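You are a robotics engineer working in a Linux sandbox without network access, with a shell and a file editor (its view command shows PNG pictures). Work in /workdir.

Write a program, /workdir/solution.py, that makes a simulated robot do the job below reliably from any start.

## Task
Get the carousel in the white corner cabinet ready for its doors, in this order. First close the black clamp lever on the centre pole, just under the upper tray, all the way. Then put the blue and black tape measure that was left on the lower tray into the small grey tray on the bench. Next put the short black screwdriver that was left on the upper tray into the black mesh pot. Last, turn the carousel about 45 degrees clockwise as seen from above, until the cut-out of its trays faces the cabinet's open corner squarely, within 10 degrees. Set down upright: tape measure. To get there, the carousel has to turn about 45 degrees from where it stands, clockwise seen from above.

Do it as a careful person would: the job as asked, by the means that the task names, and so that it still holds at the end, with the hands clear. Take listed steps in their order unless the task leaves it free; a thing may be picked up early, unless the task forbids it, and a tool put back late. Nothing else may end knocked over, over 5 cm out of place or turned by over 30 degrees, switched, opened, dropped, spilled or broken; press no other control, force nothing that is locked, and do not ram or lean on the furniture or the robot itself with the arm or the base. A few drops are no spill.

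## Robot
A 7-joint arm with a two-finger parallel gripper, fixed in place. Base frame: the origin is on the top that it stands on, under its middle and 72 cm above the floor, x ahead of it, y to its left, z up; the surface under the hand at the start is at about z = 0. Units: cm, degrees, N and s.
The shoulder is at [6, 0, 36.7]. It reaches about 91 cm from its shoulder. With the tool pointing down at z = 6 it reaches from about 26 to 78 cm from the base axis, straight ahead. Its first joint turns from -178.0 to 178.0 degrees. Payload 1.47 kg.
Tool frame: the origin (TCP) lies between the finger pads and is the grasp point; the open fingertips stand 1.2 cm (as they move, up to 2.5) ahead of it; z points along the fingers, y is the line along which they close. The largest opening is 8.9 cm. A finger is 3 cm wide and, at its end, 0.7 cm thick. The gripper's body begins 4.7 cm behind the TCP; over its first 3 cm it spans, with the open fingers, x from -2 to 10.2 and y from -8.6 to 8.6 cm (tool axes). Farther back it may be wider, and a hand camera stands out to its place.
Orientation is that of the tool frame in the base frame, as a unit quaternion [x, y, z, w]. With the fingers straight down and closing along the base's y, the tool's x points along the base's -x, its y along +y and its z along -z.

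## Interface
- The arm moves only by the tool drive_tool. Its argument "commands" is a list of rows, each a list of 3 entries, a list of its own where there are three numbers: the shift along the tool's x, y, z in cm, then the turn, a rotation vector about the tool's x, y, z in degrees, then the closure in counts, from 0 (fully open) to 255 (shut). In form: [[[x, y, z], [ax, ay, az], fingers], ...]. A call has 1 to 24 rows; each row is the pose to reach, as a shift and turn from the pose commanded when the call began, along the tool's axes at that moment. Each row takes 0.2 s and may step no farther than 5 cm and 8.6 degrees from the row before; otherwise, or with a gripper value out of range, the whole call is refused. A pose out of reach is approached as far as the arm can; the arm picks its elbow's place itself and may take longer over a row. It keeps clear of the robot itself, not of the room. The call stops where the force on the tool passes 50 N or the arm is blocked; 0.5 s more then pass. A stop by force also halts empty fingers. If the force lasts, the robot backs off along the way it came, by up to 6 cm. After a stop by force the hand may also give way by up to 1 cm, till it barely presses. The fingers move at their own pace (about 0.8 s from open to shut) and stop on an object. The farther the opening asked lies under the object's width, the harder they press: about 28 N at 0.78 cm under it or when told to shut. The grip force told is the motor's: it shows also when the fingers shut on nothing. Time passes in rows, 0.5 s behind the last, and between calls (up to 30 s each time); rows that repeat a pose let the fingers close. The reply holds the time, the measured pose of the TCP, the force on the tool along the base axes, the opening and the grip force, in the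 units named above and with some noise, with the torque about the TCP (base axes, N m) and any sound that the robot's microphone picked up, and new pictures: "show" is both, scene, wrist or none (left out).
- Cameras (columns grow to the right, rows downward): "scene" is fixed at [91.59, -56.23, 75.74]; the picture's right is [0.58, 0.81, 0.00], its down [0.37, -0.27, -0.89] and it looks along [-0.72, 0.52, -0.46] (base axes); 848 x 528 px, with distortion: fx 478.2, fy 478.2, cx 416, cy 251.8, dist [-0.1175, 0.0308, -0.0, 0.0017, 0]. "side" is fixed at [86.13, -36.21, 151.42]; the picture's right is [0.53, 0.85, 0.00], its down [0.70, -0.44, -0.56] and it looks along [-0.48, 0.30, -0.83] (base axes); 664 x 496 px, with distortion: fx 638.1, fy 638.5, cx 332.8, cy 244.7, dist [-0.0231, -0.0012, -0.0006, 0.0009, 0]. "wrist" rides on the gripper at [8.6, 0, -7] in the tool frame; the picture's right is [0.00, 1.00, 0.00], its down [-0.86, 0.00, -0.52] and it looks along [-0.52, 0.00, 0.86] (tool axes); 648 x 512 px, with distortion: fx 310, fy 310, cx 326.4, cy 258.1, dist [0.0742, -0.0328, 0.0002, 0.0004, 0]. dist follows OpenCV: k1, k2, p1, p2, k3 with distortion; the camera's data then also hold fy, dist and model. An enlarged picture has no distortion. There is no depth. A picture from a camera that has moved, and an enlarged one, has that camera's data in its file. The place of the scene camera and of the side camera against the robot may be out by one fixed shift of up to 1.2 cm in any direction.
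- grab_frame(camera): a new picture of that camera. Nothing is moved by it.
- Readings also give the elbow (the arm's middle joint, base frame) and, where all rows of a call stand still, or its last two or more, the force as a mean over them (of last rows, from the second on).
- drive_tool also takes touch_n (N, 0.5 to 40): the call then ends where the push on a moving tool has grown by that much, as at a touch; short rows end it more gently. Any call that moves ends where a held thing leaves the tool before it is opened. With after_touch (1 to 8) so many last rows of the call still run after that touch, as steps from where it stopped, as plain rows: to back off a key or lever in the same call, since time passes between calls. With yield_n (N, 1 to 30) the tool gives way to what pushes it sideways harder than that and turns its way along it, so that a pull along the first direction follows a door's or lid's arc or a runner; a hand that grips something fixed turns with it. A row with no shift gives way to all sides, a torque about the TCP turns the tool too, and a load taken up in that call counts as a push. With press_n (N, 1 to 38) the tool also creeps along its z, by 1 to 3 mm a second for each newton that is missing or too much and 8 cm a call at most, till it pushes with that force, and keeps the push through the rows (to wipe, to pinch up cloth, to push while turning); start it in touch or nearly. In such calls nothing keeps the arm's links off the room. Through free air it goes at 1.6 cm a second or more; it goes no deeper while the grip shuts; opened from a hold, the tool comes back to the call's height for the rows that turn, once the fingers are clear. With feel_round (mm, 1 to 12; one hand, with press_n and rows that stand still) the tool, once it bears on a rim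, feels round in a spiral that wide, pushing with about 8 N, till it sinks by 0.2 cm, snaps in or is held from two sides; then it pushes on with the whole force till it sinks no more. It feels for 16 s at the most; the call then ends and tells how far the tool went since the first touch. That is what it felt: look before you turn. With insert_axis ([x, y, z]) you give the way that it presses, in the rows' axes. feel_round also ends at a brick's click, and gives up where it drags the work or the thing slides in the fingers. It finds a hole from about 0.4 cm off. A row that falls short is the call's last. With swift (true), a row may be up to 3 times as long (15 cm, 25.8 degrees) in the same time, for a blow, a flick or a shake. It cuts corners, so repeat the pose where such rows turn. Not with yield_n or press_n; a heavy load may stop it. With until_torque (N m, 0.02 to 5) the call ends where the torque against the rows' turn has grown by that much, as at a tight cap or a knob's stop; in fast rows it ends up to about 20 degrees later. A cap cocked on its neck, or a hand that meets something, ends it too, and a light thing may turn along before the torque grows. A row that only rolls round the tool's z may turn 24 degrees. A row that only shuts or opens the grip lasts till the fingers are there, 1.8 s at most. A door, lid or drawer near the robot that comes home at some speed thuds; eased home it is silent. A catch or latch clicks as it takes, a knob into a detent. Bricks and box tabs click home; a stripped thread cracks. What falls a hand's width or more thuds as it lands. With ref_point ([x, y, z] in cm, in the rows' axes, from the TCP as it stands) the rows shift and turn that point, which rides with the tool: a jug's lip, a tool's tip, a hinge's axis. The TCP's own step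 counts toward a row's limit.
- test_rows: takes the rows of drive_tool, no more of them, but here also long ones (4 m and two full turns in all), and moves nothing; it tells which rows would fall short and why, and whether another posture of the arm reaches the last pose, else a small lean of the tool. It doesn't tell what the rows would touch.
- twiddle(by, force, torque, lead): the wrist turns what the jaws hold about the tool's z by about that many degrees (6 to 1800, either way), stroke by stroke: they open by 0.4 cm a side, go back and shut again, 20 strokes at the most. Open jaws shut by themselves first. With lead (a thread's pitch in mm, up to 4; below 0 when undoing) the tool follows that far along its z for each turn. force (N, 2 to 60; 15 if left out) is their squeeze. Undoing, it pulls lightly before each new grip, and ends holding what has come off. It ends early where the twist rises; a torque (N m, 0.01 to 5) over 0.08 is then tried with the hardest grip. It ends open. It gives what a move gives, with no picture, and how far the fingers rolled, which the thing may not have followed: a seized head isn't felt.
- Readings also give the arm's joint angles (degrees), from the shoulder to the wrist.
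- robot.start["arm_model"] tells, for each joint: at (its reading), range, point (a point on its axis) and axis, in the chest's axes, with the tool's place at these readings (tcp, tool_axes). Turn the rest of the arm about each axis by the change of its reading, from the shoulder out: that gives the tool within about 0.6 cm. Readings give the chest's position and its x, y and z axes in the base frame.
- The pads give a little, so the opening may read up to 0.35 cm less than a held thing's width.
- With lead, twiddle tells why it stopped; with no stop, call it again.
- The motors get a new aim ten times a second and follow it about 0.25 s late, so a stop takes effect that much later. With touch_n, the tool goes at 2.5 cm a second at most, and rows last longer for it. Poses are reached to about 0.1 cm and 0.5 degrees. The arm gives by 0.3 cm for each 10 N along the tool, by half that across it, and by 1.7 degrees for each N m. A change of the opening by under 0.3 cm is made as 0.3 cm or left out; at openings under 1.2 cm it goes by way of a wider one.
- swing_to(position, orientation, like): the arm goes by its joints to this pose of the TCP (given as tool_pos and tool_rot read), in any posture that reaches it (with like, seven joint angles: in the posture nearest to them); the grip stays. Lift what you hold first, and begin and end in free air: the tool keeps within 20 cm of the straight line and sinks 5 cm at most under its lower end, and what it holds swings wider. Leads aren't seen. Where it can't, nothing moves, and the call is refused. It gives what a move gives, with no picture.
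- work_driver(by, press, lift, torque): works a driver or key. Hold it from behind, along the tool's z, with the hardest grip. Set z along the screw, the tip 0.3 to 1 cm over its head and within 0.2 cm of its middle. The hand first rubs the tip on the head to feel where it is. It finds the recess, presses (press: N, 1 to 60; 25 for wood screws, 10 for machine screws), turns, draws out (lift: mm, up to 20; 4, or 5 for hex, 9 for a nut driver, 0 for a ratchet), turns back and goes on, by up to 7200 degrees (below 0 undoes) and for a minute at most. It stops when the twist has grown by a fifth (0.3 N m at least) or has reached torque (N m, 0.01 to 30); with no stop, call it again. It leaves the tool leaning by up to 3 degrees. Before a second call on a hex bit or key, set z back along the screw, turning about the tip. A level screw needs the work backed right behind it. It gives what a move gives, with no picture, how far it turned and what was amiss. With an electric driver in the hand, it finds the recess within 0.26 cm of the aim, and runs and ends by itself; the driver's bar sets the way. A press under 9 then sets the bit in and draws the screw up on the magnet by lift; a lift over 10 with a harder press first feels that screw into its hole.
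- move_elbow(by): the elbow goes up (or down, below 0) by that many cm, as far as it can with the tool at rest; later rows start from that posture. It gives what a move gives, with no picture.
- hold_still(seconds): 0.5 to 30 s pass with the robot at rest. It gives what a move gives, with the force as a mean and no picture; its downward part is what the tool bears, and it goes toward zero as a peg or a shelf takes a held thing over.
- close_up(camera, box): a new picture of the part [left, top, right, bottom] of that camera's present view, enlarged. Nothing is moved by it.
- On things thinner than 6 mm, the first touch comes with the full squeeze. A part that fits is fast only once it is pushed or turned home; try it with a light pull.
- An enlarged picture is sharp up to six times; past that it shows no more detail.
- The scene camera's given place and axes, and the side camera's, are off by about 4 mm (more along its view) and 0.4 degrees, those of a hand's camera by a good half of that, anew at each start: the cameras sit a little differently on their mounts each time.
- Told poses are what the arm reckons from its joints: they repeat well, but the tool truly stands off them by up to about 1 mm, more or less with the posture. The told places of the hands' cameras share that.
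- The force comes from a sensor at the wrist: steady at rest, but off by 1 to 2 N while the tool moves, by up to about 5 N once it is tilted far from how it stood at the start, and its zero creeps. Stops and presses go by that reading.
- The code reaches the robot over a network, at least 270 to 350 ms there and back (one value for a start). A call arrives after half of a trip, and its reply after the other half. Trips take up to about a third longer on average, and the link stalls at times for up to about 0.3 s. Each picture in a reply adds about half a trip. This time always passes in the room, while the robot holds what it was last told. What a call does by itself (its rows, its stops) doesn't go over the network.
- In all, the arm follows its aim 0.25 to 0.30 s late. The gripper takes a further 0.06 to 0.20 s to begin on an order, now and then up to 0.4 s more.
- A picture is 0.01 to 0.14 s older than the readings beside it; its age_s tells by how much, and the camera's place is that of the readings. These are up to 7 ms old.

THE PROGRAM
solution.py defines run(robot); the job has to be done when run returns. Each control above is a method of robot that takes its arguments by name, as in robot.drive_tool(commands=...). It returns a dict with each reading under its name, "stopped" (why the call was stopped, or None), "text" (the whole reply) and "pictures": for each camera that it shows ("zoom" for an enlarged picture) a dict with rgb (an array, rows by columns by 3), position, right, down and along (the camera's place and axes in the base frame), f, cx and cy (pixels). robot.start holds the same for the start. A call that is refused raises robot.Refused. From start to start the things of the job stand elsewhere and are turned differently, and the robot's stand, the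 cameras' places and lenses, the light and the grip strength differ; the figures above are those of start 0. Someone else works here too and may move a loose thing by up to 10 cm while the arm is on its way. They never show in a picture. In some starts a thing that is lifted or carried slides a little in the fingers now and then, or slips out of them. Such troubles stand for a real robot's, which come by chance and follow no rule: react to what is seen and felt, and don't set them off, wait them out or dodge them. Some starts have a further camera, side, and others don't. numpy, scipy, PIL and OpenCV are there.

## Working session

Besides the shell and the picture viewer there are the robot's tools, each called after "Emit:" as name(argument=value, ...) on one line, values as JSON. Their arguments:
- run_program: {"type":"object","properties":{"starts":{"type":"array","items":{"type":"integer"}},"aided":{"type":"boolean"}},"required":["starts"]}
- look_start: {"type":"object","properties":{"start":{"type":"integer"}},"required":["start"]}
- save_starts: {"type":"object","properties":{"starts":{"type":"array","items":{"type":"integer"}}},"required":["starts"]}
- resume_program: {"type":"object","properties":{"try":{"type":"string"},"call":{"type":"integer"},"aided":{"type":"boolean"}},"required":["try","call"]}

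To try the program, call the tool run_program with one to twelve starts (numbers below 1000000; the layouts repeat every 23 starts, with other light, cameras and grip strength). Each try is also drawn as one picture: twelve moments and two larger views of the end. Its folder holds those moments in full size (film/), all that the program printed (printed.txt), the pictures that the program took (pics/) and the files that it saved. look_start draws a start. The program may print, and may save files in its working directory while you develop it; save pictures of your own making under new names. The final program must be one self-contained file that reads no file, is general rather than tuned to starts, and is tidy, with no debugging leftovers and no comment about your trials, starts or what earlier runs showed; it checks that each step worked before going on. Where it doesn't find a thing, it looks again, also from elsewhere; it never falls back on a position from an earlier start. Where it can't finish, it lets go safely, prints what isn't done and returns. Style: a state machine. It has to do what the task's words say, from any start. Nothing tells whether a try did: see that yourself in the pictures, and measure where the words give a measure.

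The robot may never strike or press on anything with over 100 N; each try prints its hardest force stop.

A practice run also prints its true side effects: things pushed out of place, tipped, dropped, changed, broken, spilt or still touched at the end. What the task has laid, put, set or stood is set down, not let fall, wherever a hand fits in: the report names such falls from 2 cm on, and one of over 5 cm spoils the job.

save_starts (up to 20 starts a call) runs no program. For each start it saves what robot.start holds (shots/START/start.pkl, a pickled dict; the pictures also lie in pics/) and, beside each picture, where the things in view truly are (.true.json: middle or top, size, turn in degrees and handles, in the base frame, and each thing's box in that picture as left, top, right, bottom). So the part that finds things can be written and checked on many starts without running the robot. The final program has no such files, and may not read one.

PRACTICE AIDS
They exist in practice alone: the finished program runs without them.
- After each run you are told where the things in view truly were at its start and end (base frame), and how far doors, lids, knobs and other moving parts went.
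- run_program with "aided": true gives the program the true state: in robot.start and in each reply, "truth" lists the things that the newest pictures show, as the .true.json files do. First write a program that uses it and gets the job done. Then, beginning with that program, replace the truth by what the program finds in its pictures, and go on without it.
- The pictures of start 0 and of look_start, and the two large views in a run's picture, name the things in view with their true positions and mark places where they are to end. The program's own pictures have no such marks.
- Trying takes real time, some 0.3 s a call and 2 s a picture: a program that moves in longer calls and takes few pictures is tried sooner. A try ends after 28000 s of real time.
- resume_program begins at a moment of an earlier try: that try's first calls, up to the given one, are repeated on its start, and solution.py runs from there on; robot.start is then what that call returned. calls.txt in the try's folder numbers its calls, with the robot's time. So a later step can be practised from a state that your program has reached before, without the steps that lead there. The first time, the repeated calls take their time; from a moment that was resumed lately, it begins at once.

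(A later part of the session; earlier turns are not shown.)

```bash
cd /workdir && sed -n 520,1000p solution.py
```

```text
        return good.reshape(-1, 6).any(1)

    def postures(self, poses, near):
        """A posture for each pose, from a random start or from near a given posture, and which of them are sound."""
        wrist = poses[:, :3, 3] - 24 * poses[:, :3, 2] - self.arm.points[0]
        seeds = self.random.uniform([-80, -30, -110, 30, -170, -80, -170], [70, 100, 120, 160, 170, 150, 170],
                                    (len(poses), 7))
        seeds[:, 0] += bearing(wrist.T)
        some = len(seeds[::6])
        seeds[::6] = near + self.random.normal(0, 1, (some, 7)) * self.random.uniform(0, 25, (some, 1))
        q, good = self.arm.reach(poses, np.clip(seeds, self.arm.low, self.arm.high))
        return q, good & (np.abs(q[:, 0]) < 150) & (np.abs(q[:, 2]) < 150) & (q[:, 1] > -60) & (q[:, 3] > 22)


class PathSearch:
    """Looks for joint waypoints from a posture to any of some goals: first a free way, then a roomy one."""

    LEAST, COMFORT, SPACING = 0.5, 3.0, 3.5

    def __init__(self, planner, start, goals, opening, load):
        self.effort, self.random, self.arm = planner.effort, planner.random, planner.arm
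        self.weight = planner.JOINT_WEIGHT
        self.gaps = lambda q: np.hstack(planner.gaps(q, opening, load))
        self.least_gaps = lambda q: np.array([kind.min(1) for kind in planner.gaps(q, opening, load)])
        self.ends = np.array([start, *goals], float)
        self.spare = self.least_gaps(self.ends)[:, None] - 0.1

    def slack(self, q, margin):
        """Clearance beyond a margin. For each kind of gap, the margin tapers towards an end where that gap is tight."""
        needed = np.minimum(margin, (self.spare + 0.04 * self.effort(q[:, None], self.ends)).min(2))
        return (self.least_gaps(q) - needed).min(0)

    def line(self, a, b):
        return np.linspace(a, b, int(self.effort(a, b) / 1.2) + 3)[1:]

    def is_free(self, a, b, margin):
        line = self.line(a, b)
        return self.slack(line[::4], margin).min() >= 0 and self.slack(line, margin).min() >= 0

    def find(self, rounds):
        for goal in self.ends[1:5]:
            if self.is_free(self.ends[0], goal, self.COMFORT - 0.5):
                return [self.ends[0], goal]
        way = self.connect(rounds)
        if way is None:
            return None
        way = self.straighten(way, np.full(len(way), self.LEAST))
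        band = self.relax(way)
        if band is None:
            return way
        return self.straighten(band, np.minimum(0.8 * self.gaps(band).min(1), self.COMFORT - 0.6))

    def crawl(self, q, target, steps):
        """Go towards a target, sliding along what is in the way. Returns the postures passed."""
        passed = []
        for _ in range(steps):
            line = self.line(q, target)[:40]
            free = np.append(self.slack(line, self.LEAST) >= 0, False).argmin()
            if free > 2 or free == len(line):
                q = line[free - 1]
            else:
                towards = unit((target - q) * self.weight)
                moves = 3.0 * unit(towards + self.random.normal(0, 0.8, (30, 7))) / self.weight
                tries = np.clip(q + moves, self.arm.low, self.arm.high)
                slack = self.slack(np.vstack([tries, (q + tries) / 2]), self.LEAST).reshape(2, -1).min(0)
                gain = self.effort(q, target) - self.effort(tries, target)
                gain = np.where(slack >= 0, gain + 2 * np.minimum(slack, 0.8), -9)
                if gain.max() < 0.8:
                    break
                q = tries[gain.argmax()]
            passed.append(q)
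            if self.effort(q, target) < 1e-6:
                break
        return passed

    def connect(self, rounds):
        """Grow random trees from the start and from the goals until they meet."""
        nodes = [[self.ends[0]], list(self.ends[1:])]
        parents = [[None] * len(roots) for roots in nodes]

        def grow(side, target, steps):
            i = int(np.argmin(self.effort(np.array(nodes[side]), target)))
            for q in self.crawl(nodes[side][i], target, steps):
                nodes[side].append(q)
                parents[side].append(i)
                i = len(nodes[side]) - 1
            return i

        def branch(side, i):
            while i is not None:
                yield nodes[side][i]
                i = parents[side][i]

        for k in range(rounds):
            side, tips = k % 2, [0, 0]
            middle = self.ends[0] + self.random.uniform() * (self.random.choice(self.ends[1:]) - self.ends[0])
            target = middle + self.random.normal(0, self.random.uniform(0, 20 + k), 7)
            tips[side] = grow(side, np.clip(target, self.arm.low, self.arm.high), 10)
            tips[1 - side] = grow(1 - side, nodes[side][tips[side]], 25)
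            if self.effort(nodes[0][tips[0]], nodes[1][tips[1]]) < 1e-6:
                return list(branch(0, tips[0]))[::-1] + list(branch(1, tips[1]))[1:]
        return None

    def straighten(self, way, margins):
        """Leave out the waypoints that are not needed to keep the margins."""
        short, i = [way[0]], 0
        while i < len(way) - 1:
            for j in range(len(way) - 1, i, -1):
                line = self.line(way[i], way[j])
                needed = np.interp(np.linspace(i, j, len(line) + 1)[1:], np.arange(len(way)), margins)
                if j == i + 1 or all(self.slack(line[::n], needed[::n]).min() >= 0 for n in (6, 1)):
                    break
            short.append(way[j])
            i = j
        return short

    def relax(self, way):
        """Treat the way as an elastic band that obstacles push away; returns its roomiest free state."""
        probes = np.vstack([np.zeros(7), 0.3 * np.diag(1 / self.weight)])
        band, best, least_cost = np.array(way), None, np.inf
        for _ in range(45):
            along = np.append(0, np.cumsum(self.effort(band[1:], band[:-1])))
            even = np.linspace(0, along[-1], int(along[-1] / self.SPACING) + 3)
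            band = np.column_stack([np.interp(even, along, joint) for joint in band.T])
            room = self.gaps(band).min(1)
            cost = len(band) + (np.maximum(self.COMFORT - room, 0) ** 2).sum()
            if cost < least_cost and self.slack((band[1:] + band[:-1]) / 2, self.LEAST - 0.2).min() >= 0:
                best, least_cost = band.copy(), cost
            tension = np.clip(0.2 * room[1:-1, None] - 0.1, 0.02, 0.5)
            band[1:-1] += tension * (band[2:] + band[:-2] - 2 * band[1:-1])
            tight = 1 + np.nonzero(room[1:-1] < self.COMFORT)[0]
            if len(tight):
                gaps = self.gaps((band[tight, None] + probes).reshape(-1, 7)).reshape(len(tight), 8, -1)
                soft = -0.3 * np.log(np.exp(-gaps / 0.3).sum(-1))
                slope = (soft[:, 1:] - soft[:, :1]) / 0.3
                tangent = unit((band[tight + 1] - band[tight - 1]) * self.weight)
                slope -= tangent * (slope * tangent).sum(1, keepdims=True)
                push = np.clip(0.15 * (self.COMFORT - room[tight, None]), 0, 0.3)
                step = slope * push / ((slope ** 2).sum(1, keepdims=True) + 0.05) / self.weight
                band[tight] = np.clip(band[tight] + step, self.arm.low, self.arm.high)
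        return best


# ---------------------------------------------------------------- pictures

def sample(image, pixels):
    """Interpolated values of an image at pixels of any shape."""
    flat = np.asarray(pixels, np.float32).reshape(-1, 2)
    rows = np.pad(flat, ((0, 1024 - len(flat) % 1024), (0, 0))).reshape(-1, 1024, 2)
    values = cv2.remap(image, rows, None, cv2.INTER_LINEAR, borderMode=cv2.BORDER_REPLICATE)
    return values.reshape(-1, *image.shape[2:])[:len(flat)].reshape(pixels.shape[:-1] + image.shape[2:])


def blur(image, sigma):
    return cv2.GaussianBlur(image, (0, 0), sigma)


def grid(*ranges):
    return np.stack(np.meshgrid(*ranges, indexing="ij"), -1).reshape(-1, len(ranges))


def span(reach, step):
    return np.arange(-reach, reach + step / 2, step)


class View:
    """A picture with its camera. The mount is the error in the camera's told place."""

    def __init__(self, picture, mount=np.eye(4)):
        self.light = np.log(np.asarray(picture["rgb"], np.float32) + 12)
        self.gray = self.light.mean(2)
        self.told = frame(picture["position"], np.column_stack([picture[k] for k in ("right", "down", "along")]))
        self.pose, self.f = self.told @ mount, picture["f"]
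        self.scale = np.array([self.f, picture.get("fy", self.f)])
        self.centre = np.array([picture["cx"], picture["cy"]])
        self.dist = np.array(picture.get("dist", np.zeros(5)), float)
        self.clear = np.zeros(self.gray.shape, np.float32)
        self.clear[2:-2, 2:-2] = 1

    @property
    def eye(self):
        return self.pose[:3, 3]

    @cached_property
    def blue(self):
        """From 0 to 1 at each pixel: whether it is clearly bluer than the greys of the picture."""
        tint = blur(self.light[..., 2] - self.light[..., 1], 0.6)
        return np.clip((tint - np.percentile(tint[::4, ::4], 80) - 0.1) / 0.16, 0, 1) * self.clear

    @cached_property
    def blue_sums(self):
        return cv2.integral(self.blue)

    def depth(self, points):
        return (points - self.eye) @ self.pose[:3, 2]

    def project(self, points):
        """Pixels of points; those behind the camera land far outside the picture."""
        p = to_local(self.pose, points)
        depth = np.maximum(p[..., 2], 1e-3)
        x, y = p[..., 0] / depth, p[..., 1] / depth
        k1, k2, p1, p2, k3 = self.dist
        r2 = np.minimum(x * x + y * y, 2.2)
        gain = 1 + r2 * (k1 + r2 * (k2 + r2 * k3))
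        xy = np.clip(x * y, -2, 2)
        bent = np.stack([x * gain + 2 * p1 * xy + p2 * (r2 + 2 * np.minimum(x * x, 2)),
                         y * gain + 2 * p2 * xy + p1 * (r2 + 2 * np.minimum(y * y, 2))], -1)
        return np.clip(bent * self.scale + self.centre, -9000, 9000)

    def hide(self, balls):
        """Mark what balls (x, y, z, radius) cover as unseen."""
        for *point, radius in balls:
            ahead = unit(point - self.eye)
            if self.depth(point) > radius and ahead @ self.pose[:3, 2] > 0.4:
                rim = to_base(tool_frame(point, ahead, self.pose[:3, 1]), arc(radius, 0, 340, 18))
                cv2.fillConvexPoly(self.clear, self.project(rim).astype(np.int32), 0)

    def sees(self, pixels):
        return sample(self.clear, pixels) > 0.5

    def shows(self, points):
        return self.sees(self.project(points))

    def rays(self, pixels):
        """Directions through pixels, in the camera's axes."""
        matrix = np.array([[self.scale[0], 0, self.centre[0]], [0, self.scale[1], self.centre[1]], [0, 0, 1]])
        flat = cv2.undistortPoints(np.asarray(pixels, float).reshape(-1, 1, 2), matrix, self.dist)[:, 0]
        return unit(np.column_stack([flat, np.ones(len(flat))]))


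# ---------------------------------------------------------------- finding the cabinet

class EdgeMap:
    """How well a picture shows an edge of each direction within some pixels of each place."""

    BINS = 16

    def __init__(self, view, spread):
        self.view = view
        dy, dx = np.gradient(blur(view.light, 1.0), axis=(0, 1))
        power = (dx * dx + dy * dy).sum(2)
        strength = power / (power + 0.002) * view.clear
        doubled = np.arctan2(2 * (dx * dy).sum(2), (dx * dx - dy * dy).sum(2))
        maps = []
        for k in range(self.BINS):
            response = blur(strength * np.exp(12 * (-np.cos(doubled - 2 * np.pi * k / self.BINS) - 1)), 1.0)
            maps.append(blur(cv2.dilate(response, np.ones((2 * spread + 1,) * 2)), 0.5 + spread / 2))
        self.maps = np.array(maps) - np.mean(maps, 0)

    def support(self, points, tangents):
        pixels = self.view.project(points)
        along = self.view.project(points + 0.2 * tangents) - pixels
        k = np.round(np.arctan2(along[..., 1], along[..., 0]) / np.pi * self.BINS).astype(int) % self.BINS
        x, y = (np.clip(pixels[..., i] + 0.5, 0, self.maps.shape[2 - i] - 1).astype(int) for i in (0, 1))
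        return self.maps[k, y, x] * self.view.clear[y, x]


def cabinet_edges(step):
    """Points and tangents on the straight edges of the cabinet, its doors and the bench, in the cabinet frame."""
    lines = [((PANEL_FRONT, side, 3), (PANEL_FRONT, side, 80)) for side in (PANEL_INNER, PANEL_OUTER)]
    lines += [((b, a, z), (b, a, top)) for (a, b, z), (_, _, top) in lines]
    lines += [((PANEL_BACK, PANEL_OUTER, 3), (PANEL_BACK, PANEL_OUTER, 80)), ((0, 0, 12), (0, 0, 70)),
              ((PANEL_BACK, PANEL_OUTER, 0), (PANEL_FRONT, PANEL_OUTER, 0)),
              ((BENCH_EDGE, 30, 0), (BENCH_EDGE, 120, 0))]
    for left, right in DOOR_SIDES:
        corners = np.array([(left, DOOR_ENDS[1]), (left, DOOR_ENDS[0]), (right, DOOR_ENDS[0]), (right, DOOR_ENDS[1])])
        lines += [((*a, DOOR_TOP), (*b, DOOR_TOP)) for a, b in zip(corners, corners[1:])]
    edges = [(p, unit(b - a)) for a, b in np.array(lines, float)
             for p in np.linspace(a, b, int(np.linalg.norm(b - a) / step) + 2)[1:-1]]
    return np.array(edges).swapaxes(0, 1) @ rot(Z, 45)


def edge_support(maps, places, step):
    """How well the cabinet's edges show for each of its places (x, y, yaw)."""
    points, tangents = cabinet_edges(step)
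    scores = []
    for some in np.array_split(places, len(places) // 2000 + 1):
        back = rot(Z, -some[:, 2])
        placed = points @ back + some[:, None] * [1, 1, 0], tangents @ back
        scores.append(sum(m.support(*placed).mean(1) for m in maps))
    return np.concatenate(scores)


def guess_cabinet(views):
    """The cabinet's rough frame: anywhere within reach, with its open corner towards the robot."""
    far, side, yaw = grid(np.arange(45, 90, 3.0), span(39, 3.0), np.arange(0, 360, 3.0)).T
    places = np.column_stack([(-far[:, None] * heading(yaw) - side[:, None] * heading(yaw + 90))[:, :2], yaw])
    nearby = grid(*[span(1, 1)] * 3)
    for spread, keep, step in ((7, 150, 10), (4, 30, 5), (2, 8, 3), (1, 1, 2)):
        maps = [EdgeMap(view, spread) for view in views]
        for _ in range(3 if spread < 7 else 1):
            if spread < 7:
                places = np.unique((places[:, None] + nearby * spread / 3).reshape(-1, 3).round(2), axis=0)
            places = places[np.argsort(-edge_support(maps, places, step))[:keep]]
    return flat_frame(*places[0])


def rib_shift(view, carousel, level):
    """The shift of the carousel, up to 4 cm, that lays its ribs on the dark lines in the picture."""
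    cell, reach = 0.2, 4.0
    axis = span(RAIL_RADIUS + reach, cell)
    x, y = np.meshgrid(axis, axis)
    pixels = view.project(to_base(carousel, np.stack([x, y, np.full_like(x, level)], -1)))
    lines = cv2.morphologyEx(blur(sample(view.gray, pixels), 0.8), cv2.MORPH_BLACKHAT, np.ones((7, 7)))
    lines = np.minimum(lines, 0.2) * view.sees(pixels)
    rim = int(reach / cell)
    x, y = x[rim:-rim, rim:-rim], y[rim:-rim, rim:-rim]
    off_rib = np.abs(np.hypot(x, y)[..., None] - RIB_RADII).min(-1)
    pattern = ((off_rib < 0.4) - 0.8 / 2.7 * (off_rib >= 0.4) * (off_rib < 1.75)) * (np.abs(bearing((x, y))) > RIB_END)
    match = cv2.matchTemplate(lines, pattern.astype(np.float32), cv2.TM_CCORR)
    row, column = np.unravel_index(match.argmax(), match.shape)
    return carousel[:3, :3] @ [column * cell - reach, row * cell - reach, 0]


def rib_marks(view, centre, bearings):
    """Look across each rib at each bearing: where its middle is, whether it shows, and whether it could."""
    across = span(1.4, 0.05)
    pixels = view.project(centre + (RIB_RADII[:, None, None] + across)[..., None] * heading(bearings)[:, None])
    profiles = np.lib.stride_tricks.sliding_window_view(sample(view.gray, pixels), 29, axis=-1)
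    depth = profiles @ np.concatenate([np.ones(7) / 14, -np.ones(15) / 15, np.ones(7) / 14])
    slope = profiles[..., :7].mean(-1) - profiles[..., -7:].mean(-1)
    best = depth.argmax(-1)[..., None].clip(1, depth.shape[-1] - 2)
    before, peak, after = (np.take_along_axis(depth, best + i, -1)[..., 0] for i in (-1, 0, 1))
    fraction = np.clip((before - after) / (2 * (before - 2 * peak + after) - 1e-9), -1, 1)
    middle = across[14 + best[..., 0]] + 0.05 * fraction
    could = view.sees(pixels).all(-1) & (np.linalg.norm(pixels[..., -1, :] - pixels[..., 0, :], axis=-1) > 8)
    could &= (np.abs(np.take_along_axis(slope, best, -1)[..., 0]) < 0.1) & (peak < 0.5)
    points = centre + (RIB_RADII[:, None] + middle)[..., None] * heading(bearings)
    return points, could & (peak > 0.07) & (peak >= np.maximum(before, after)), could


def rib_turn(view, cabinet, level):
    """The carousel's turn from where its ribs end, or None if no end is in plain sight."""
    bearings = np.arange(-180, 180, 0.5)
    centre = to_base(cabinet, level * Z)
    points, shows, could = rib_marks(view, centre, bearings + bearing(cabinet[:3, 0]))
    in_place = np.abs(np.linalg.norm(points - centre, axis=-1) - RIB_RADII[:, None]) < 0.25
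    votes = (1.0 * (shows & in_place) - (could & ~shows))[2:].sum(0)
    turns = np.arange(-180, 180, 0.25)
    fit = (np.abs(wrap(bearings - turns[:, None])) > RIB_END) @ votes
    best = fit.argmax()
    rivals = np.abs(wrap(turns - turns[best])) > 4
    return turns[best] if fit[best] - fit[rivals].max() > 16 else None


class RibFit:
    """Learns the wrist camera's mount and the pole's place from the ribs, picture by picture.

    The unknowns are the mount's shift and turn, the pole's shift, and a small error of each picture's own.
    """

    MOUNT_DOUBT = np.array([0.2, 0.2, 0.5, 0.25, 0.25, 0.25])
    OWN_DOUBT = np.array([0.08, 0.08, 0.08, 0.15, 0.15, 0.15])

    def __init__(self):
        self.count, self.error = 0, np.zeros(6)
        self.firmness = np.diag(1 / np.append(self.MOUNT_DOUBT, [20, 20]))

    @property
    def mount(self):
        return self.mount_of(self.error)

    @staticmethod
    def mount_of(error):
        return frame(error[:3], Rotation.from_rotvec(error[3:], degrees=True).as_matrix())

    def camera(self, view, x):
        return view.told @ self.mount_of(self.error + x[:6] + x[8:])

    def add(self, view, carousel, level):
        """Take in a picture of a tray and correct its camera. Returns the pole's place; None if few ribs agree."""
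        centre, x = carousel[:3, 3] + level * Z, np.zeros(14)
        bearings = bearing(carousel[:3, 0]) + np.arange(RIB_END + 5, 355 - RIB_END, 2.0)
        for _ in range(3):
            view.pose = self.camera(view, x)
            points, shows, _ = rib_marks(view, centre + [*x[6:8], 0], bearings)
            if shows.sum() < 80:
                break
            pixels = view.project(points[shows])
            outward = unit(points[shows] - centre)
            weight = np.minimum(np.linalg.norm(view.project(points[shows] + 0.1 * outward) - pixels, axis=1) * 10, 12)
            marks = view, centre, view.rays(pixels), RIB_RADII[np.nonzero(shows)[0]], weight
            fit = least_squares(self.misses, x, args=marks)
            x, agree = fit.x, np.abs(fit.fun[:-14]) < 0.3
        if shows.sum() < 80 or agree.sum() < max(80, 0.6 * len(agree)) or np.abs(fit.fun[-14:]).max() > 5:
            view.pose = view.told @ self.mount
            return None
        view.pose = self.camera(view, x)
        self.firmness = np.linalg.cholesky(np.linalg.inv(np.linalg.inv(fit.jac.T @ fit.jac)[:8, :8])).T
        self.count, self.error = self.count + 1, self.error + x[:6]
        return carousel[:3, 3] + [*x[6:8], 0]

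    def misses(self, x, view, centre, rays, radii, weight):
        """How far the marks lie off their ribs, with stray ones played down, and the unknowns off what was known."""
        camera = self.camera(view, x)
        ways = rays @ camera[:3, :3].T
        hits = camera[:3, 3] + ways * (centre[2] - camera[2, 3]) / ways[:, 2:]
        pixels = weight * (np.linalg.norm(hits[:, :2] - centre[:2] - x[6:8], axis=1) - radii)
        return np.concatenate([0.25 * np.sign(pixels) * np.sqrt(np.log1p(4 * pixels ** 2)), self.firmness @ x[:8],
                               x[8:] / self.OWN_DOUBT])


def lever_opening(view, carousel):
    """How far the lever stands open, from where its dark blade lies in the picture; None if it is not seen."""
    pieces = list(zip(LEVER_SPINE[1:], LEVER_SPINE[2:]))
    blade = np.vstack([np.linspace(a, b, 9)[1:-1] for a, b in pieces])
    normals = np.repeat([unit((b - a)[::-1] * [1, -1]) for a, b in pieces], 7, axis=0)
    across = blade + np.array([-1.3, -0.25, 0, 0.25, 1.3])[:, None, None] * normals
    openings = np.arange(-8.0, LEVER_TRAVEL + 12)
    pixels = view.project(to_base(carousel, [lever_points(across, opening) for opening in openings]))
    shade = sample(blur(view.gray, 1.5), pixels)
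    fit = (np.tanh((shade[:, [0, -1]].min(1) - shade[:, 1:-1].max(1)) / 0.2) * view.sees(pixels).all(1)).mean(1)
    return openings[fit > 0.8 * fit.max()].mean() if fit.max() > 0.25 else None


# ---------------------------------------------------------------- finding things

def lathe(profile, axis=Z, count=16):
    """Points of a turned body, from (place along the axis, radius) pairs."""
    spokes = rot(axis, np.arange(count) * 360 / count) @ np.roll(axis, 1)
    return np.vstack([at * axis + radius * spokes for at, radius in profile])


def rounded_box(half, radius, z):
    return np.vstack([arc(radius, a, a + 90, 3, z) + np.sign(heading(a + 45)) * [*(half - radius), 0]
                      for a in range(0, 360, 90)])


# A part of a thing is convex and darker than its surroundings in some mix of the colours (lighter, if its weight is
# negative). A part with a face does not count from straight behind. A rest is the thing's pose round the middle of its
# blot, with that middle's height. The blot is the radius of a ring that clears the thing, the size that of a ball round
# it. A search tries so many blots at these yaws. Blue lists the thing's blue patches.
Part = namedtuple("Part", "points weight colours face", defaults=(None,))
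Looks = namedtuple("Looks", "parts rests blot size yaws tries blue", defaults=(None,))
DARK, WARM, GREY = (0.8, 0.6, 0.6), (2.4, 1.6, 0.0), (10.0, 0.0, -7.5)


def patches(pose, profile, count):
    """Patches of a turned body's surface: their middles, and their outward normals times their areas."""
    a = lathe(profile, Z, count).reshape(-1, count, 3)
    b = np.roll(a, -1, 1)
    middles, areas = (a[:-1] + a[1:] + b[:-1] + b[1:]) / 4, np.cross(b[:-1] - a[1:], b[1:] - a[:-1]) / 2
    return np.stack([to_base(pose, middles), areas @ pose[:3, :3].T], 2).reshape(-1, 2, 3)


def tape_looks():
    """A dark case with a blue button and two blue discs, one partly under a label and one under a belt clip."""
    side = [(-3.5, -3.35), (3.5, -3.35), (3.47, 0), (2.55, 2.5), (1.35, 3.25), (0, 3.4), (-1.3, 3.15), (-2.6, 2.5),
            (-3.3, 1.25), (-3.62, -0.1)]
    layers = (-1.55, 0.94), (-1.35, 1), (1.35, 1), (1.55, 0.94)
    case = [(x * shrink, y, z * shrink) for x, z in side for y, shrink in layers]
    blue = [patches(frame([2.12, 0, 2.64], rot(Y, 35)), [(0, 1.0), (0.35, 0.8), (0.45, 0)], 8)]
    for tilt, cover in ((90, (1.95, 1.15)), (-90, (1.1, 2.3))):
        disc = patches(frame([-0.16, 0, 0.08], rot(X, tilt)), [(1.56, 2.85), (1.8, 2.5), (1.8, 1.9), (1.8, 1.2)], 18)
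        blue.append(disc[(np.abs(disc[:, 0, ::2] - [-0.16, 0.08]) > cover).any(1)])
    blue = np.vstack(blue)
    rests = [(frame(0 * Z, axes), height) for axes, height in TAPE_STANCES]
    body = Part(np.vstack([case, blue[::2, 0]]), 1.0, (3.0, 0.6, -0.9))
    return Looks([body], rests, 5.5, 6.0, np.arange(0, 360, 15), 100, blue)


def leaning_drivers():
    """The ways that the screwdriver can stand in the pot, on its tip, in the pot's frame."""
    poses = [flat_frame(0, 0, yaw) @ frame([x, y, POT_FLOOR], rot(Y, 90 + lean)) @ frame(-DRIVER_TIP * X)
             for yaw, lean, x, y in grid(np.arange(0, 360, 15), np.arange(5, 61, 5), span(3.5, 0.7), span(1, 1))]
    poses = np.array(poses)
    handle = np.linalg.norm((poses @ [-3.5, 0, 0, 1])[:, :2], axis=1)
    return poses[(handle > 1.4) & (handle < 2.6)]


HANDLE = Part(lathe([(-4.55, 1.08), (-4.07, 1.7), (-3, 1.82), (0.28, 1.3), (0.43, 1.05)], X, 12), 0.7, DARK)
LOOKS = {
    "handle": Looks([HANDLE], [], 3.6, 6.5, [], 0),
    "tape": tape_looks(),
    "driver": Looks([HANDLE, Part(lathe([(3.3, 0.3), (4.3, 0.3), (DRIVER_TIP, 0.12)], X, 8), 0.3, DARK, X)],
                    [(shifted(DRIVER_REST, [2.4, 0, -1.6]), 1.6)], 3.6, 6.5, np.arange(0, 360, 10), 100),
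    "pot": Looks([Part(lathe([(POT_HEIGHT - 0.2, 4.17)], Z, 32), 0.35, WARM),
                  Part(lathe([(POT_HEIGHT - 0.2, 3.75)], Z, 32), -0.3, WARM),
                  Part(lathe([(0.1, 4.05), (0.6, 4.05)], Z, 24), 0.35, WARM)],
                 [(frame(-3 * Z), 3.0)], 7.5, 8.5, np.zeros(1), 4000),
    "bin": Looks([Part(np.vstack([rounded_box(BIN_HALF + 0.12, 0.9, BIN_HEIGHT - 0.1),
```

View /workdir/runs/036_start143/film.png

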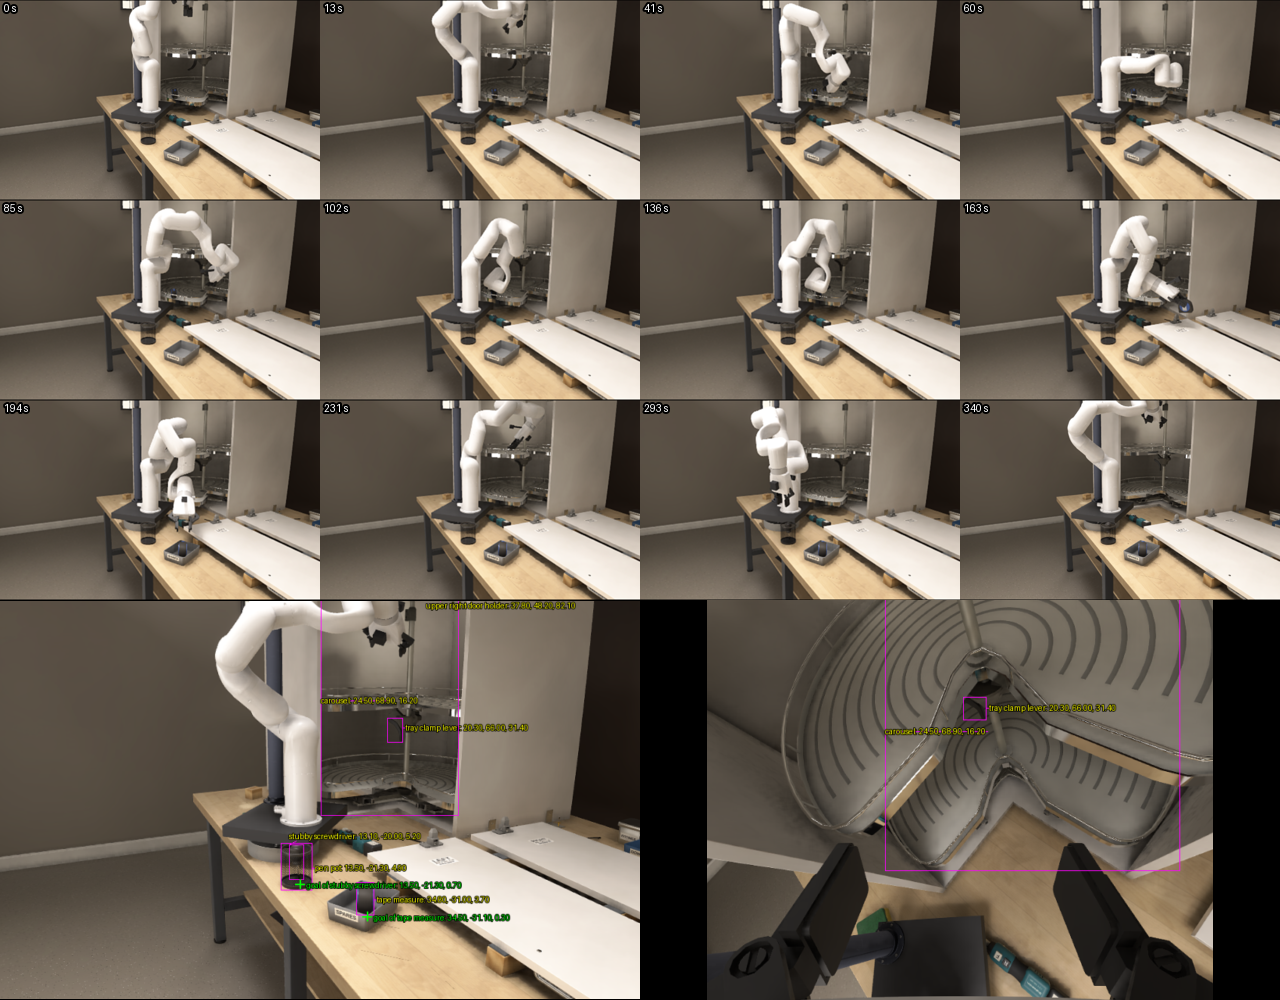

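```bash
cd /workdir && sed -n 1000,1480p solution.py
```

```text
    "bin": Looks([Part(np.vstack([rounded_box(BIN_HALF + 0.12, 0.9, BIN_HEIGHT - 0.1),
                                  rounded_box(BIN_HALF - 0.3, 0.7, 0.1)]), 1.0, GREY)],
                 [(frame(-2 * Z), 2.0)], 10.5, 11.0, np.arange(0, 180, 15), 600)}


class Finder:
    """Lays the outline of a thing on a picture."""

    DIRECTIONS = heading(np.arange(0, 360, 12.0))[:, :2].T
    SHARES = (np.arange(48) + 0.5) / 48

    def __init__(self, name, view, blue_weight=3.0):
        self.looks, self.view, self.blue_weight, self.images = LOOKS[name], view, blue_weight, {}

    def image(self, colours, gap):
        key = colours, max(round(2 * np.log2(gap)), 0)
        if key not in self.images:
            mix = self.view.blue if colours == "blue" else self.view.light @ np.float32(colours)
            self.images[key] = blur(mix, 0.6 * 2 ** (key[1] / 2))
        return self.images[key]

    def outline(self, points, poses):
        """Evenly spaced pixels on the convex outline of the points at each pose, and the outward normals there."""
        pixels = self.view.project(points @ poses[:, :3, :3].swapaxes(1, 2) + poses[:, None, :3, 3])
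        corners = np.take_along_axis(pixels, (pixels @ self.DIRECTIONS).argmax(1)[..., None], 1)
        sides = np.roll(corners, -1, 1) - corners
        lengths = np.linalg.norm(sides, axis=-1) + 1e-6
        ends = np.cumsum(lengths, 1)
        along = self.SHARES * ends[:, -1:]
        row, k = np.arange(len(poses))[:, None], (along[..., None] > ends[:, None]).sum(-1)
        tangents = sides[row, k] / lengths[row, k, None]
        spots = corners[row, k] + tangents * (along - ends[row, k] + lengths[row, k])[..., None]
        return spots, tangents[..., ::-1] * [1, -1]

    def shares_in_sight(self, poses):
        return np.mean([self.view.sees(self.outline(part.points, poses)[0]) for part in self.looks.parts], (0, 2))

    def scores(self, poses, reach):
        """For each pose, from -1 to 1: the contrast across the outline, taken this far to both sides."""
        view, total, weights = self.view, 0, 0
        gap = np.clip(reach * view.f / max(np.median(view.depth(poses[:, :3, 3])), 5), 1, 20)
        to_eye = np.einsum("ni,nij->nj", unit(view.eye - poses[:, :3, 3]), poses[:, :3, :3])
        for points, weight, colours, face in self.looks.parts:
            if face is not None:
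                weight = weight * np.clip(3 * (to_eye @ face + 0.93), 0, 1)
            image, (spots, normals) = self.image(colours, gap), self.outline(points, poses)
            contrast = np.tanh(sample(image, spots + gap * normals) - sample(image, spots - gap * normals))
            seen = view.sees(spots)
            total += weight * (contrast * seen).sum(1) / np.maximum(seen.sum(1), 0.7 * len(self.SHARES))
            weights += np.abs(weight)
        if self.looks.blue is not None:
            total += self.blue_weight * self.blue_overlap(poses, to_eye, gap)
            weights += self.blue_weight
        return total / weights

    def blue_round(self, points):
        """The area, in square cm, of what is blue in the picture round each point."""
        scale = self.view.f / np.maximum(self.view.depth(points), 5)
        corners = self.view.project(points) + np.array([-4.8, 4.8])[:, None, None] * scale[:, None]
        (left, top), (right, bottom) = np.clip(corners, 0, self.view.gray.shape[::-1]).astype(int).swapaxes(1, 2)
        sums = self.view.blue_sums
        return (sums[bottom, right] - sums[bottom, left] - sums[top, right] + sums[top, left]) / scale ** 2

    def blue_overlap(self, poses, to_eye, gap):
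        """For each pose, from 0 to 1: how well the thing's blue patches and the picture's blue cover each other."""
        middles, normals = self.looks.blue.swapaxes(0, 1)
        pixels = self.view.project(middles @ poses[:, :3, :3].swapaxes(1, 2) + poses[:, None, :3, 3])
        areas = np.maximum(to_eye @ normals.T, 0) * self.view.sees(pixels)
        found = (areas * sample(self.image("blue", gap / 2), pixels)).sum(1)
        return 2 * found / (areas.sum(1) + np.maximum(self.blue_round(poses[:, :3, 3]), found) + 0.5)

    def score(self, pose, reach=0.2):
        return self.scores(pose[None], reach)[0]

    def refine(self, pose, reaches=(0.3, 0.15)):
        """Slide and turn a pose on its level until it fits best."""
        moves = grid(span(1, 1), span(1, 1), 80 / self.looks.size * span(int(len(self.looks.yaws) > 1), 1))
        for reach in reaches:
            for step in (reach, reach / 2.5):
                for _ in range(12):
                    poses = moved_in_plane(pose, step * moves, frame(pose[:3, 3]))
                    best = (self.scores(poses, reach) - 1e-5 * moves.any(1)).argmax()
                    pose = poses[best]
                    if not moves[best].any():
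                        break
        return pose

    def blots(self, room, level, height, near, within, count):
        """Points this high over a surface at which the picture has a blot of the thing's size and colours."""
        view = self.view
        points = grid(span(within, 0.9), span(within, 0.9), [0]) + [*near[:2], level + height]
        points = points[view.shows(points) & room.has_surface(level, points) & (view.depth(points) > 5)]
        for above in (other for other in LEVELS if level + height < other < view.eye[2]):
            share = (above - level - height) / (view.eye[2] - level - height)
            points = points[~room.has_surface(above, points + share * (view.eye - points))]
        if len(points) <= count:
            return points
        ring = self.looks.blot * (view.f / view.depth(points))[:, None, None] * self.DIRECTIONS.T[::2]
        middle, size, likeness = view.project(points)[:, None], np.median(ring[:, 0, 0]), 0
        for colours in {part.colours for part in self.looks.parts}:
            image = self.image(colours, 0.1 * size)
            likeness += np.tanh(1.5 * (sample(image, middle + ring) - sample(image, middle + 0.2 * ring)) - 0.5).mean(1)
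        if self.looks.blue is not None:
            likeness += 2 * np.tanh(self.blue_round(points) / 2)
        return points[np.argsort(-likeness)[:count]]

    def search(self, room, levels, near, within):
        """The best poses of the thing at rest, each in a place or a stance of its own, best first."""
        fits, yaws = [], self.looks.yaws
        for level, (rest, height) in itertools.product(levels, self.looks.rests):
            points = self.blots(room, level, height, near, within, self.looks.tries)
            poses = np.tile(np.eye(4), (len(points), len(yaws), 1, 1))
            poses[..., :3, :3], poses[..., :3, 3] = rot(Z, yaws), points[:, None]
            poses = (poses @ rest).reshape(-1, 4, 4)
            scores = self.scores(poses, 0.5) if len(poses) else np.zeros(0)
            for _ in range(6):
                if scores.max(initial=0) > 0.15:
                    best = poses[scores.argmax()]
                    fits.append(self.refine(best, (0.5, 0.25)))
                    other = np.linalg.norm(poses[:, :3] - best[:3], axis=1) @ [4, 0, 0, 1] > 2.5
                    poses, scores = poses[other], scores[other]
        return sorted(fits, key=self.score, reverse=True)


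# ---------------------------------------------------------------- moving

class Setback(Exception):
    """A step did not work out; the state machine decides what follows."""


class Slipped(Setback):
    """The held thing has left the fingers."""


class Lost(Setback):
    """A thing was not found anywhere."""


class Hand:
    """Moves the robot and keeps its latest readings."""

    def __init__(self, robot, planner):
        self.robot, self.planner, self.arm = robot, planner, planner.arm
        self.counts, self.load = 0, None
        self.note(robot.start)
        self.camera = np.linalg.inv(self.pose) @ View(robot.start["pictures"]["wrist"]).pose

    def note(self, reply):
        self.reply = reply
        self.q = np.array(reply["joint angles"], float)
        self.pose = frame(reply["tool_pos"], Rotation.from_quat(reply["tool_rot"]).as_matrix())
        self.opening = reply["grip_width"]
        if self.load is not None and (self.opening < 0.1 or "left the tool" in (reply["stopped"] or "")):
            self.load = None
            raise Slipped("the held thing left the fingers")
        return reply["stopped"]

    def command(self, control, **arguments):
        """Give the robot an order that moves it. Returns why it was stopped, or None."""
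        try:
            return self.note(getattr(self.robot, control)(**arguments))
        except self.robot.Refused as refusal:
            raise Setback(f"{control} was refused: {refusal}") from refusal

    def balls(self, with_load):
        """Balls round the fingers, and round what they hold, in the base frame."""
        balls = np.vstack([finger_balls(self.opening)] + ([self.load] if with_load and self.load is not None else []))
        return np.column_stack([to_base(self.pose, balls[:, :3]), balls[:, 3] + 0.35])

    def weigh(self):
        self.command("hold_still", seconds=0.6)
        return -self.reply["contact_force"][2]

    def set_opening(self, opening):
        self.counts = int(np.clip(round(255 * (1 - opening / FULL_OPENING)), 0, 255))
        self.command("drive_tool", commands=[[[0, 0, 0], [0, 0, 0], self.counts]])

    def drive(self, poses, step=1.5, **options):
        """Drive the tool straight from pose to pose. Returns why it was stopped, or None."""
        rows = [p for a, b in zip([self.pose, *poses], poses) for p in between(a, b, step, 4 * step)]
        for i in range(0, len(rows), 23):
            commands = [[*(v.tolist() for v in offset(self.pose, p)), self.counts] for p in rows[i:i + 23]]
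            stopped = self.command("drive_tool", commands=commands + commands[-1:], **options)
            if stopped:
                return stopped
        return None

    def short_of(self, pose):
        return np.linalg.norm(self.pose[:3, 3] - pose[:3, 3])

    def swing(self, way):
        """Go along joint waypoints. Returns False if the arm strayed from them."""
        for a, b in zip(way, way[1:]):
            for q in self.legs(a, b):
                pose = self.arm.pose(q)[0]
                stopped = self.command("swing_to", position=pose[:3, 3].tolist(), like=q.tolist(),
                                       orientation=Rotation.from_matrix(pose[:3, :3]).as_quat().tolist())
                if stopped:
                    self.weigh()
                    raise Setback(f"a swing was stopped: {stopped}")
                if self.planner.apart(self.q, q) > 3 or self.planner.effort(self.q, q) > 30:
                    return False
        return True

    def legs(self, a, b):
        """Split a joint move into legs that keep the tool near the straight line, and are safe with another elbow.

        Short legs are slow ones, so a load goes in short legs.
        """
        links = self.arm.links(np.linspace(a, b, 7))
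        poses, rise = links[6] @ self.arm.tool, self.arm.elbow_rise(links)
        bow = np.linalg.norm(poses[:, :3, 3] - np.linspace(*poses[[0, -1], :3, 3], 7), axis=1).max()
        gentle = self.load is None or np.linalg.norm(poses[-1, :3, 3] - poses[0, :3, 3]) < 6
        if gentle and self.planner.effort(a, b) < 70 and bow < 4 and rise[0] - rise[-1] < max(3, rise[-1] - 4):
            kept = self.arm.reach(poses[-1], a)[0][0]
            others = np.linspace(a, self.arm.reach(poses[-1], [kept, 2 * b - kept])[0], 9)[2:].reshape(-1, 7)
            arm_room = self.planner.arm_clearance(others, self.opening, self.load).min()
            hand_room = self.planner.hand_clearance(self.arm.pose(others), self.opening, self.load).min()
            if self.planner.effort(kept, b) < 6 or min(arm_room + 0.7, hand_room) > 0:
                return [b]
        return self.legs(a, (a + b) / 2) + self.legs((a + b) / 2, b)

    def go(self, postures):
        """Move to one of the postures by a free path; returns its index."""
        for _ in range(4):
            way = PathSearch(self.planner, self.q, postures, self.opening, self.load).find(120)
            if way is None:
                break
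            if self.swing(way):
                return int(np.argmin(self.planner.effort(np.array(postures), way[-1])))
        raise Setback("no free path was found")

    def aim_camera(self, eyes, target):
        """Point the wrist camera at the target from one of the places, the earlier the better.

        If it can be, the target is set high in the picture, clear of the fingers. An empty hand opens there.
        """
        cameras = [tool_frame(eye, target - eye, np.cross(target - eye, X + 0.3 * Y + 0.1 * Z)) for eye in eyes]
        choices = grid(range(len(eyes)), range(0, 360, 30), (-16, 0) if self.load is None else (-16,))
        poses = np.array([cameras[i] @ frame(0 * Z, rot(Z, roll) @ rot(X, tilt)) @ np.linalg.inv(self.camera)
                          for i, roll, tilt in choices]).reshape(-1, 4, 4)
        opening = FULL_OPENING if self.load is None else self.opening
        room = self.planner.hand_clearance(poses, opening, self.load)
        good = np.nonzero(room > 1.5)[0]
        merits = np.minimum(room[good], 3) - choices[good] @ [0.15, 0, 0.1]
        ways = self.planner.ranked(poses[good, None], merits, self.q, opening, self.load)
        if not ways:
            raise Setback("no posture reaches the place to look from")
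        self.go([first for _, first, _ in ways[:6]])
        if self.load is None and self.counts:
            self.set_opening(FULL_OPENING)

    def has_room(self, course, margin, without=()):
        """Whether the arm and the hand can drive a course that begins where they are."""
        course = np.array(course)
        arm_room = self.planner.follow(self.q[None], course[None], self.opening, self.load)[2][0]
        hand_room = self.planner.hand_clearance(course[1:], self.opening, self.load, without).min()
        return arm_room > -0.4 and hand_room > margin

    def drive_to_any(self, poses):
        """Drive straight to the first of the poses for which there is room."""
        for pose in poses:
            if self.has_room([self.pose, *between(self.pose, pose, 3, 10)], 1.0):
                self.drive([pose], step=2)
                return


# ---------------------------------------------------------------- grasps and places
# A grasp is the tool's pose in the frame of the thing that it holds.
# It may begin twisted, come in flat from its standoff, and open by its gap beyond the width.

Grasp = namedtuple("Grasp", "tool width merit twist flat standoff gap", defaults=(0, False, 8, 3.0))
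RECEPTACLE = {"tape": "bin", "driver": "pot"}
RELEASE_GAP = {"tape": 1.4, "driver": 0.6}
HOVER = {"tape": 9.0, "driver": 11.5}
LEAST_ROOM = {"tape": 0.2, "driver": 0.45}


def tape_grasps(up):
    """Grasps across the tape measure's width, which also turn it into line, or across its length or height."""
    low, high, towards_top = -0.2 * up, 0.7 * up, 0.8 * (Z - up[2] * up)
    kinds = ((Y, 3.2, 2.0, (0.6 * up, 1.7 * up), span(33, 11)),
             (X, 7.0, 0.0, (low, high, high + towards_top), span(12, 12)),
             (Z, 6.7, 0.0, (low, high), span(12, 12)))
    for closing, width, merit, spots, twists in (kind for kind in kinds if abs(kind[0] @ up) < 0.5):
        for angle, pads, sign, twist, flat in itertools.product(span(75, 7.5), spots, (1, -1), twists, (False, True)):
            along = rot(closing, angle) @ -up
            worth = merit - 0.3 * pads @ up - 0.03 * width * abs(twist) - 0.1 * flat + 2 * min(-along[2], 0.65)
            yield Grasp(tool_frame(pads - PADS * along, along, sign * closing), width, worth, twist, flat)


def driver_grasp(lean, side, x=-4.05, merit=0.0):
    """A grasp on the lying screwdriver's handle with the fingers' corners just off the ground.

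    With a positive lean the hand is behind the handle and points towards the tip.
    """
    along = rot(Y, -lean) @ -Z
    sin, cos = np.abs(along[[0, 2]])
    tool = tool_frame([x, 0, 2.5 * cos + 1.5 * sin + 0.45], along, side * Y)
    return Grasp(np.linalg.inv(DRIVER_REST) @ tool, HANDLE_WIDTH, merit)


def butt_grasps():
    """Grasps at the handle's end, so that the screwdriver can go deep into the pot with its tip first."""
    for lean, side in itertools.product(range(0, 50, 8), (1, -1)):
        yield driver_grasp(lean, side, merit=-abs(lean - 28) / 25)


def shifting_grasps():
    """Grasps that only serve to lay the screwdriver better: on the handle, the shank, or the handle's two ends."""
    for lean, side in itertools.product(range(-45, 46, 15), (1, -1)):
        merit = -abs(lean) / 40
        handle = driver_grasp(lean, side, -2.8 - 0.8 * np.sin(np.radians(lean)), merit)
        yield from (handle, handle._replace(gap=1.3, merit=merit - 1))
        if abs(lean) <= 15:
            shank = driver_grasp(lean, side, 2.6 - 2.5 * np.sin(np.radians(lean)), merit - 2)
            yield from (shank._replace(width=0.6, gap=gap) for gap in (2.4, 1.3))
        along = rot(X, lean) @ rot(Y, -6.6) @ -Z
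        ends = tool_frame(0.45 * X - 2.7 * along, along, side * X) @ frame(-2.5 * side * Y)
        yield from (Grasp(ends, 4.95, merit - 3, gap=gap) for gap in (2.0, 1.0))


def distrusted(grasp, failed):
    """The grasp, with less merit for what it has in common with those that failed."""
    common = sum((grasp.width == f.width and grasp.twist == f.twist) + alike(grasp.tool, f.tool) for f in failed)
    return grasp._replace(merit=grasp.merit - 1.5 * common)


def tape_staging(axes, height):
    """The tape measure in a stance; if it lies, its top is towards the hand."""
    axes = rot(Z, 180 - bearing(axes[:, 2])) @ axes
    return frame(height * Z, axes), tool_frame([-0.6, 0, height + 1.4], rot(Y, -48) @ -Z, -Y), float(axes[2, 2] > 0.9)


# How a thing is laid so that a hand that comes along x can take it straight to its receptacle:
# its pose, the tool's pose, and a merit.
STAGINGS = {"driver": [(DRIVER_REST, DRIVER_REST @ driver_grasp(32, -1).tool, 0.0)],
            "tape": [tape_staging(*stance) for stance in TAPE_STANCES]}


def pick_course(pose, grasp):
    """Tool poses from where the hand takes its last look, through the grasp, to where the thing is lifted."""
    tool = pose @ grasp.tool
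    pads = tool[:3, 3] + PADS * tool[:3, 2]
    tool = frame(pads) @ flat_frame(0, 0, grasp.twist) @ shifted(tool, -pads)
    back = -tool[:3, 2] * [1, 1, 0.3 if grasp.flat else 1]
    lift = max(3.2, CLUTTER_TOP + 6.5 - tool[2, 3])
    return ([shifted(tool, share * grasp.standoff * back) for share in (1, 0.6, 0.3, 0)]
            + [shifted(tool, share * lift * Z) for share in (0.5, 1)])


def place_course(goal, height):
    height = max(height, 3.2, CLUTTER_TOP + 6.5 - goal[2, 3])
    return [shifted(goal, share * height * Z) for share in (1, 0.75, 0.5, 0.25, 0)]


def tape_places(bin_pose):
    """Upright poses of the tape measure in the grey tray, each with its merit."""
    for yaw, x, y in itertools.product(range(0, 360, 15), (-1.5, 0, 1.5), (-2.5, 0, 2.5)):
        yield bin_pose @ flat_frame(x, y, yaw, BIN_FLOOR + TAPE_HALF_HEIGHT), -0.1 * np.hypot(x, y)


def driver_places(pot_pose):
    """Poses of the screwdriver in the pot, its tip just over the floor, each with its merit."""
    for yaw, lean, out, up in grid(range(0, 360, 30), span(20, 10), span(1.2, 0.4), (1.0, 1.5, 2.0, 2.6)):
        axes = rot(Y, 90 + lean)
        butt = [out, 0, POT_FLOOR + up + (DRIVER_TIP + 3.3) * np.cos(np.radians(lean))]
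        yield pot_pose @ flat_frame(0, 0, yaw) @ frame(butt + 3.3 * axes[:, 0], axes), -1.5 * up


def carried(name, grasp):
    """The balls that cover a held thing, in the tool frame."""
    balls = LOAD_BALLS[name]
    return np.column_stack([to_local(grasp, balls[:, :3]), balls[:, 3]])


def lever_course(carousel, side, pitch):
    """Tool poses that sweep the lever shut with the edge of the closed fingers."""
    outward = carousel[:3, :3] @ heading(LEVER_BEARING)
    along = -rot(Z, side) @ outward * np.cos(np.radians(pitch)) - Z * np.sin(np.radians(pitch))
    closing = np.cross(along, rot(Z, side - 90) @ outward)
    contact = [lever_points([12.9, 27.85], opening) for opening in (92, 80, 68, 56, 44, 32, 20, 12, 5)]
    return [tool_frame(p + 1.5 * outward + 0.8 * Z, along, closing) for p in to_base(carousel, contact)]


def turning_course(cabinet, first, last, radius, flip, height):
    """Tool poses that come astride the upper tray's rail and take it round.

    The fingers point away from a place at the given height before the open corner, so the arm stays out there.
    """
    poses = []
    for turn in np.linspace(first, last, 10):
        edge = cabinet @ flat_frame(0, 0, turn - 45)
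        rail = to_base(edge, [radius, RAIL_EDGE, UPPER_TRAY + RAIL_HEIGHT])
        along = unit(rail - to_base(cabinet, [70, 0, height]))
        poses.append(tool_frame(rail - 0.6 * along, along, flip * np.cross(along, edge[:3, 0])))
    return [*(backed_off(poses[0], by) for by in (6, 3)), *poses, *(backed_off(poses[-1], by) for by in (3, 6))]


class Strategist:
    """Chooses grasps and places that the arm can reach with room to spare."""

    def __init__(self, planner):
        self.planner, self.room = planner, planner.room

    @staticmethod
    def gape(grasp):
        return min(grasp.width + grasp.gap + abs(grasp.twist) / 12, FULL_OPENING)

    def picks(self, name, grasps, near, tight):
        """Ways to pick the thing up, best first: the grasp, the first and the last posture."""
        pose = self.room.things[name]
        if tight:
            grasps = [g._replace(standoff=standoff, merit=g.merit + standoff / 3)
                      for g in grasps for standoff in (8, 4.5)]
        courses = np.array([pick_course(pose, g) for g in grasps])
        gapes, room = np.array([self.gape(g) for g in grasps]), np.zeros(len(grasps))
        for gape, width in {(self.gape(g), g.width) for g in grasps}:
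            some = (gapes == gape) & np.array([g.width == width for g in grasps])
            room[some] = np.minimum(self.planner.hand_clearance(courses[some, :4], gape).min(1),
                                    self.planner.hand_clearance(courses[some, 3:], width, None, [name]).min(1))
        good = np.nonzero(room > 0.15)[0]
        camera_low = np.minimum(courses[:, 0, 2, 0], 0) * (name == "tape")
        merits = [grasps[i].merit + 2 * min(room[i], 0.8) + camera_low[i] for i in good]
        ways = self.planner.ranked(courses[good], merits, near, FULL_OPENING, least=-1.2 * tight)
        return [(grasps[good[i]], first, last) for i, first, last in ways]

    def fitting(self, name, grasps):
        """The grasps that leave the hand room in the receptacle."""
        goals, room = np.array([goal for goal, _ in self.goals(name)[::5]]), {}
        for g in grasps:
            if g.tool.tobytes() not in room:
                gaps = self.planner.hand_clearance(goals @ g.tool, g.width + RELEASE_GAP[name], None, [name])
                room[g.tool.tobytes()] = gaps.max()
        return [g for g in grasps if room[g.tool.tobytes()] > LEAST_ROOM[name]]

    def places(self, name, goals, grasp, near, staged):
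        """Ways to set the held thing down at one of the goals, best first: tool pose and first posture."""
        load, width = carried(name, grasp.tool), grasp.width
        tools = np.array([goal @ grasp.tool for goal, _ in goals])
        ways_in = [self.planner.hand_clearance(frame(up * Z) @ tools, width, load, [name]) for up in (1.0, 4.0)]
        letting_go = self.planner.hand_clearance(tools, width + RELEASE_GAP[name], None, [name])
        room = np.minimum.reduce([letting_go, *ways_in])
        good = np.nonzero(room > (0.1 if staged else LEAST_ROOM[name]))[0]
        merits = [goals[i][1] + 6 * min(room[i], 1.0 if name == "tape" else 0.7) for i in good]
        courses = [place_course(tools[i], 0 if staged else HOVER[name]) for i in good]
        return [(tools[good[i]], first) for i, first, _ in self.planner.ranked(courses, merits, near, width, load)]

    def stages(self, name, point, near):
        """Places round a point, or by the receptacle, from which the thing can be picked up in the usual way."""
        room, stages, tools = self.room, [], []
        for middle in (point, room.things[RECEPTACLE[name]][:3, 3]):
            level = room.level_under(middle)
            turns = span(40, 10) if level in (LOWER_TRAY, UPPER_TRAY) else span(180, 30)[1:]
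            for spot in grid(span(16, 4), span(16, 4), [0]) + [*middle[:2], level]:
                around = spot + arc(7, 0, 330, 12)
                if room.has_surface(level, around).all() and all(room.level_under(p) == level for p in around):
                    for turn, (rest, usual, merit) in itertools.product(turns, STAGINGS[name]):
                        ground = frame(spot, rot(Z, 190 + turn) @ room.cabinet[:3, :3])
                        far = np.linalg.norm((spot - point)[:2])
                        stages.append((ground @ rest, merit - 0.05 * far - 0.02 * min(abs(turn), 40)))
                        tools.append(ground @ usual)
        if not stages:
            return []
        good = np.nonzero(self.planner.hand_clearance(tools, FULL_OPENING, None, [name]) > 0.3)[0]
        return [stages[i] for i in good[self.planner.within_reach(np.array(tools)[good], near, FULL_OPENING)]]

    def transfer(self, name, near, failed):
        """A grasp, a posture to begin it from, and stages to choose from if the thing has to be laid better first."""
        pose = self.room.things[name]
        rough = list(tape_grasps(pose[2, :3]) if name == "tape" else shifting_grasps())
        direct = self.fitting(name, rough) if name == "tape" else list(butt_grasps())
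        goals = {False: self.goals(name)}
        for tight, staged in itertools.product((False, True), repeat=2):
            if staged not in goals:
                goals[staged] = self.stages(name, pose[:3, 3], near)
            grasps = [distrusted(g, failed) for g in (rough if staged else direct)]
            for grasp, first, last in self.picks(name, grasps, near, tight) if grasps and goals[staged] else []:
                ways = self.places(name, goals[staged], grasp, last, staged)
                if ways and self.connected(name, grasp, last, [q for _, q in ways]):
                    return grasp, first, goals[staged] if staged else None
```

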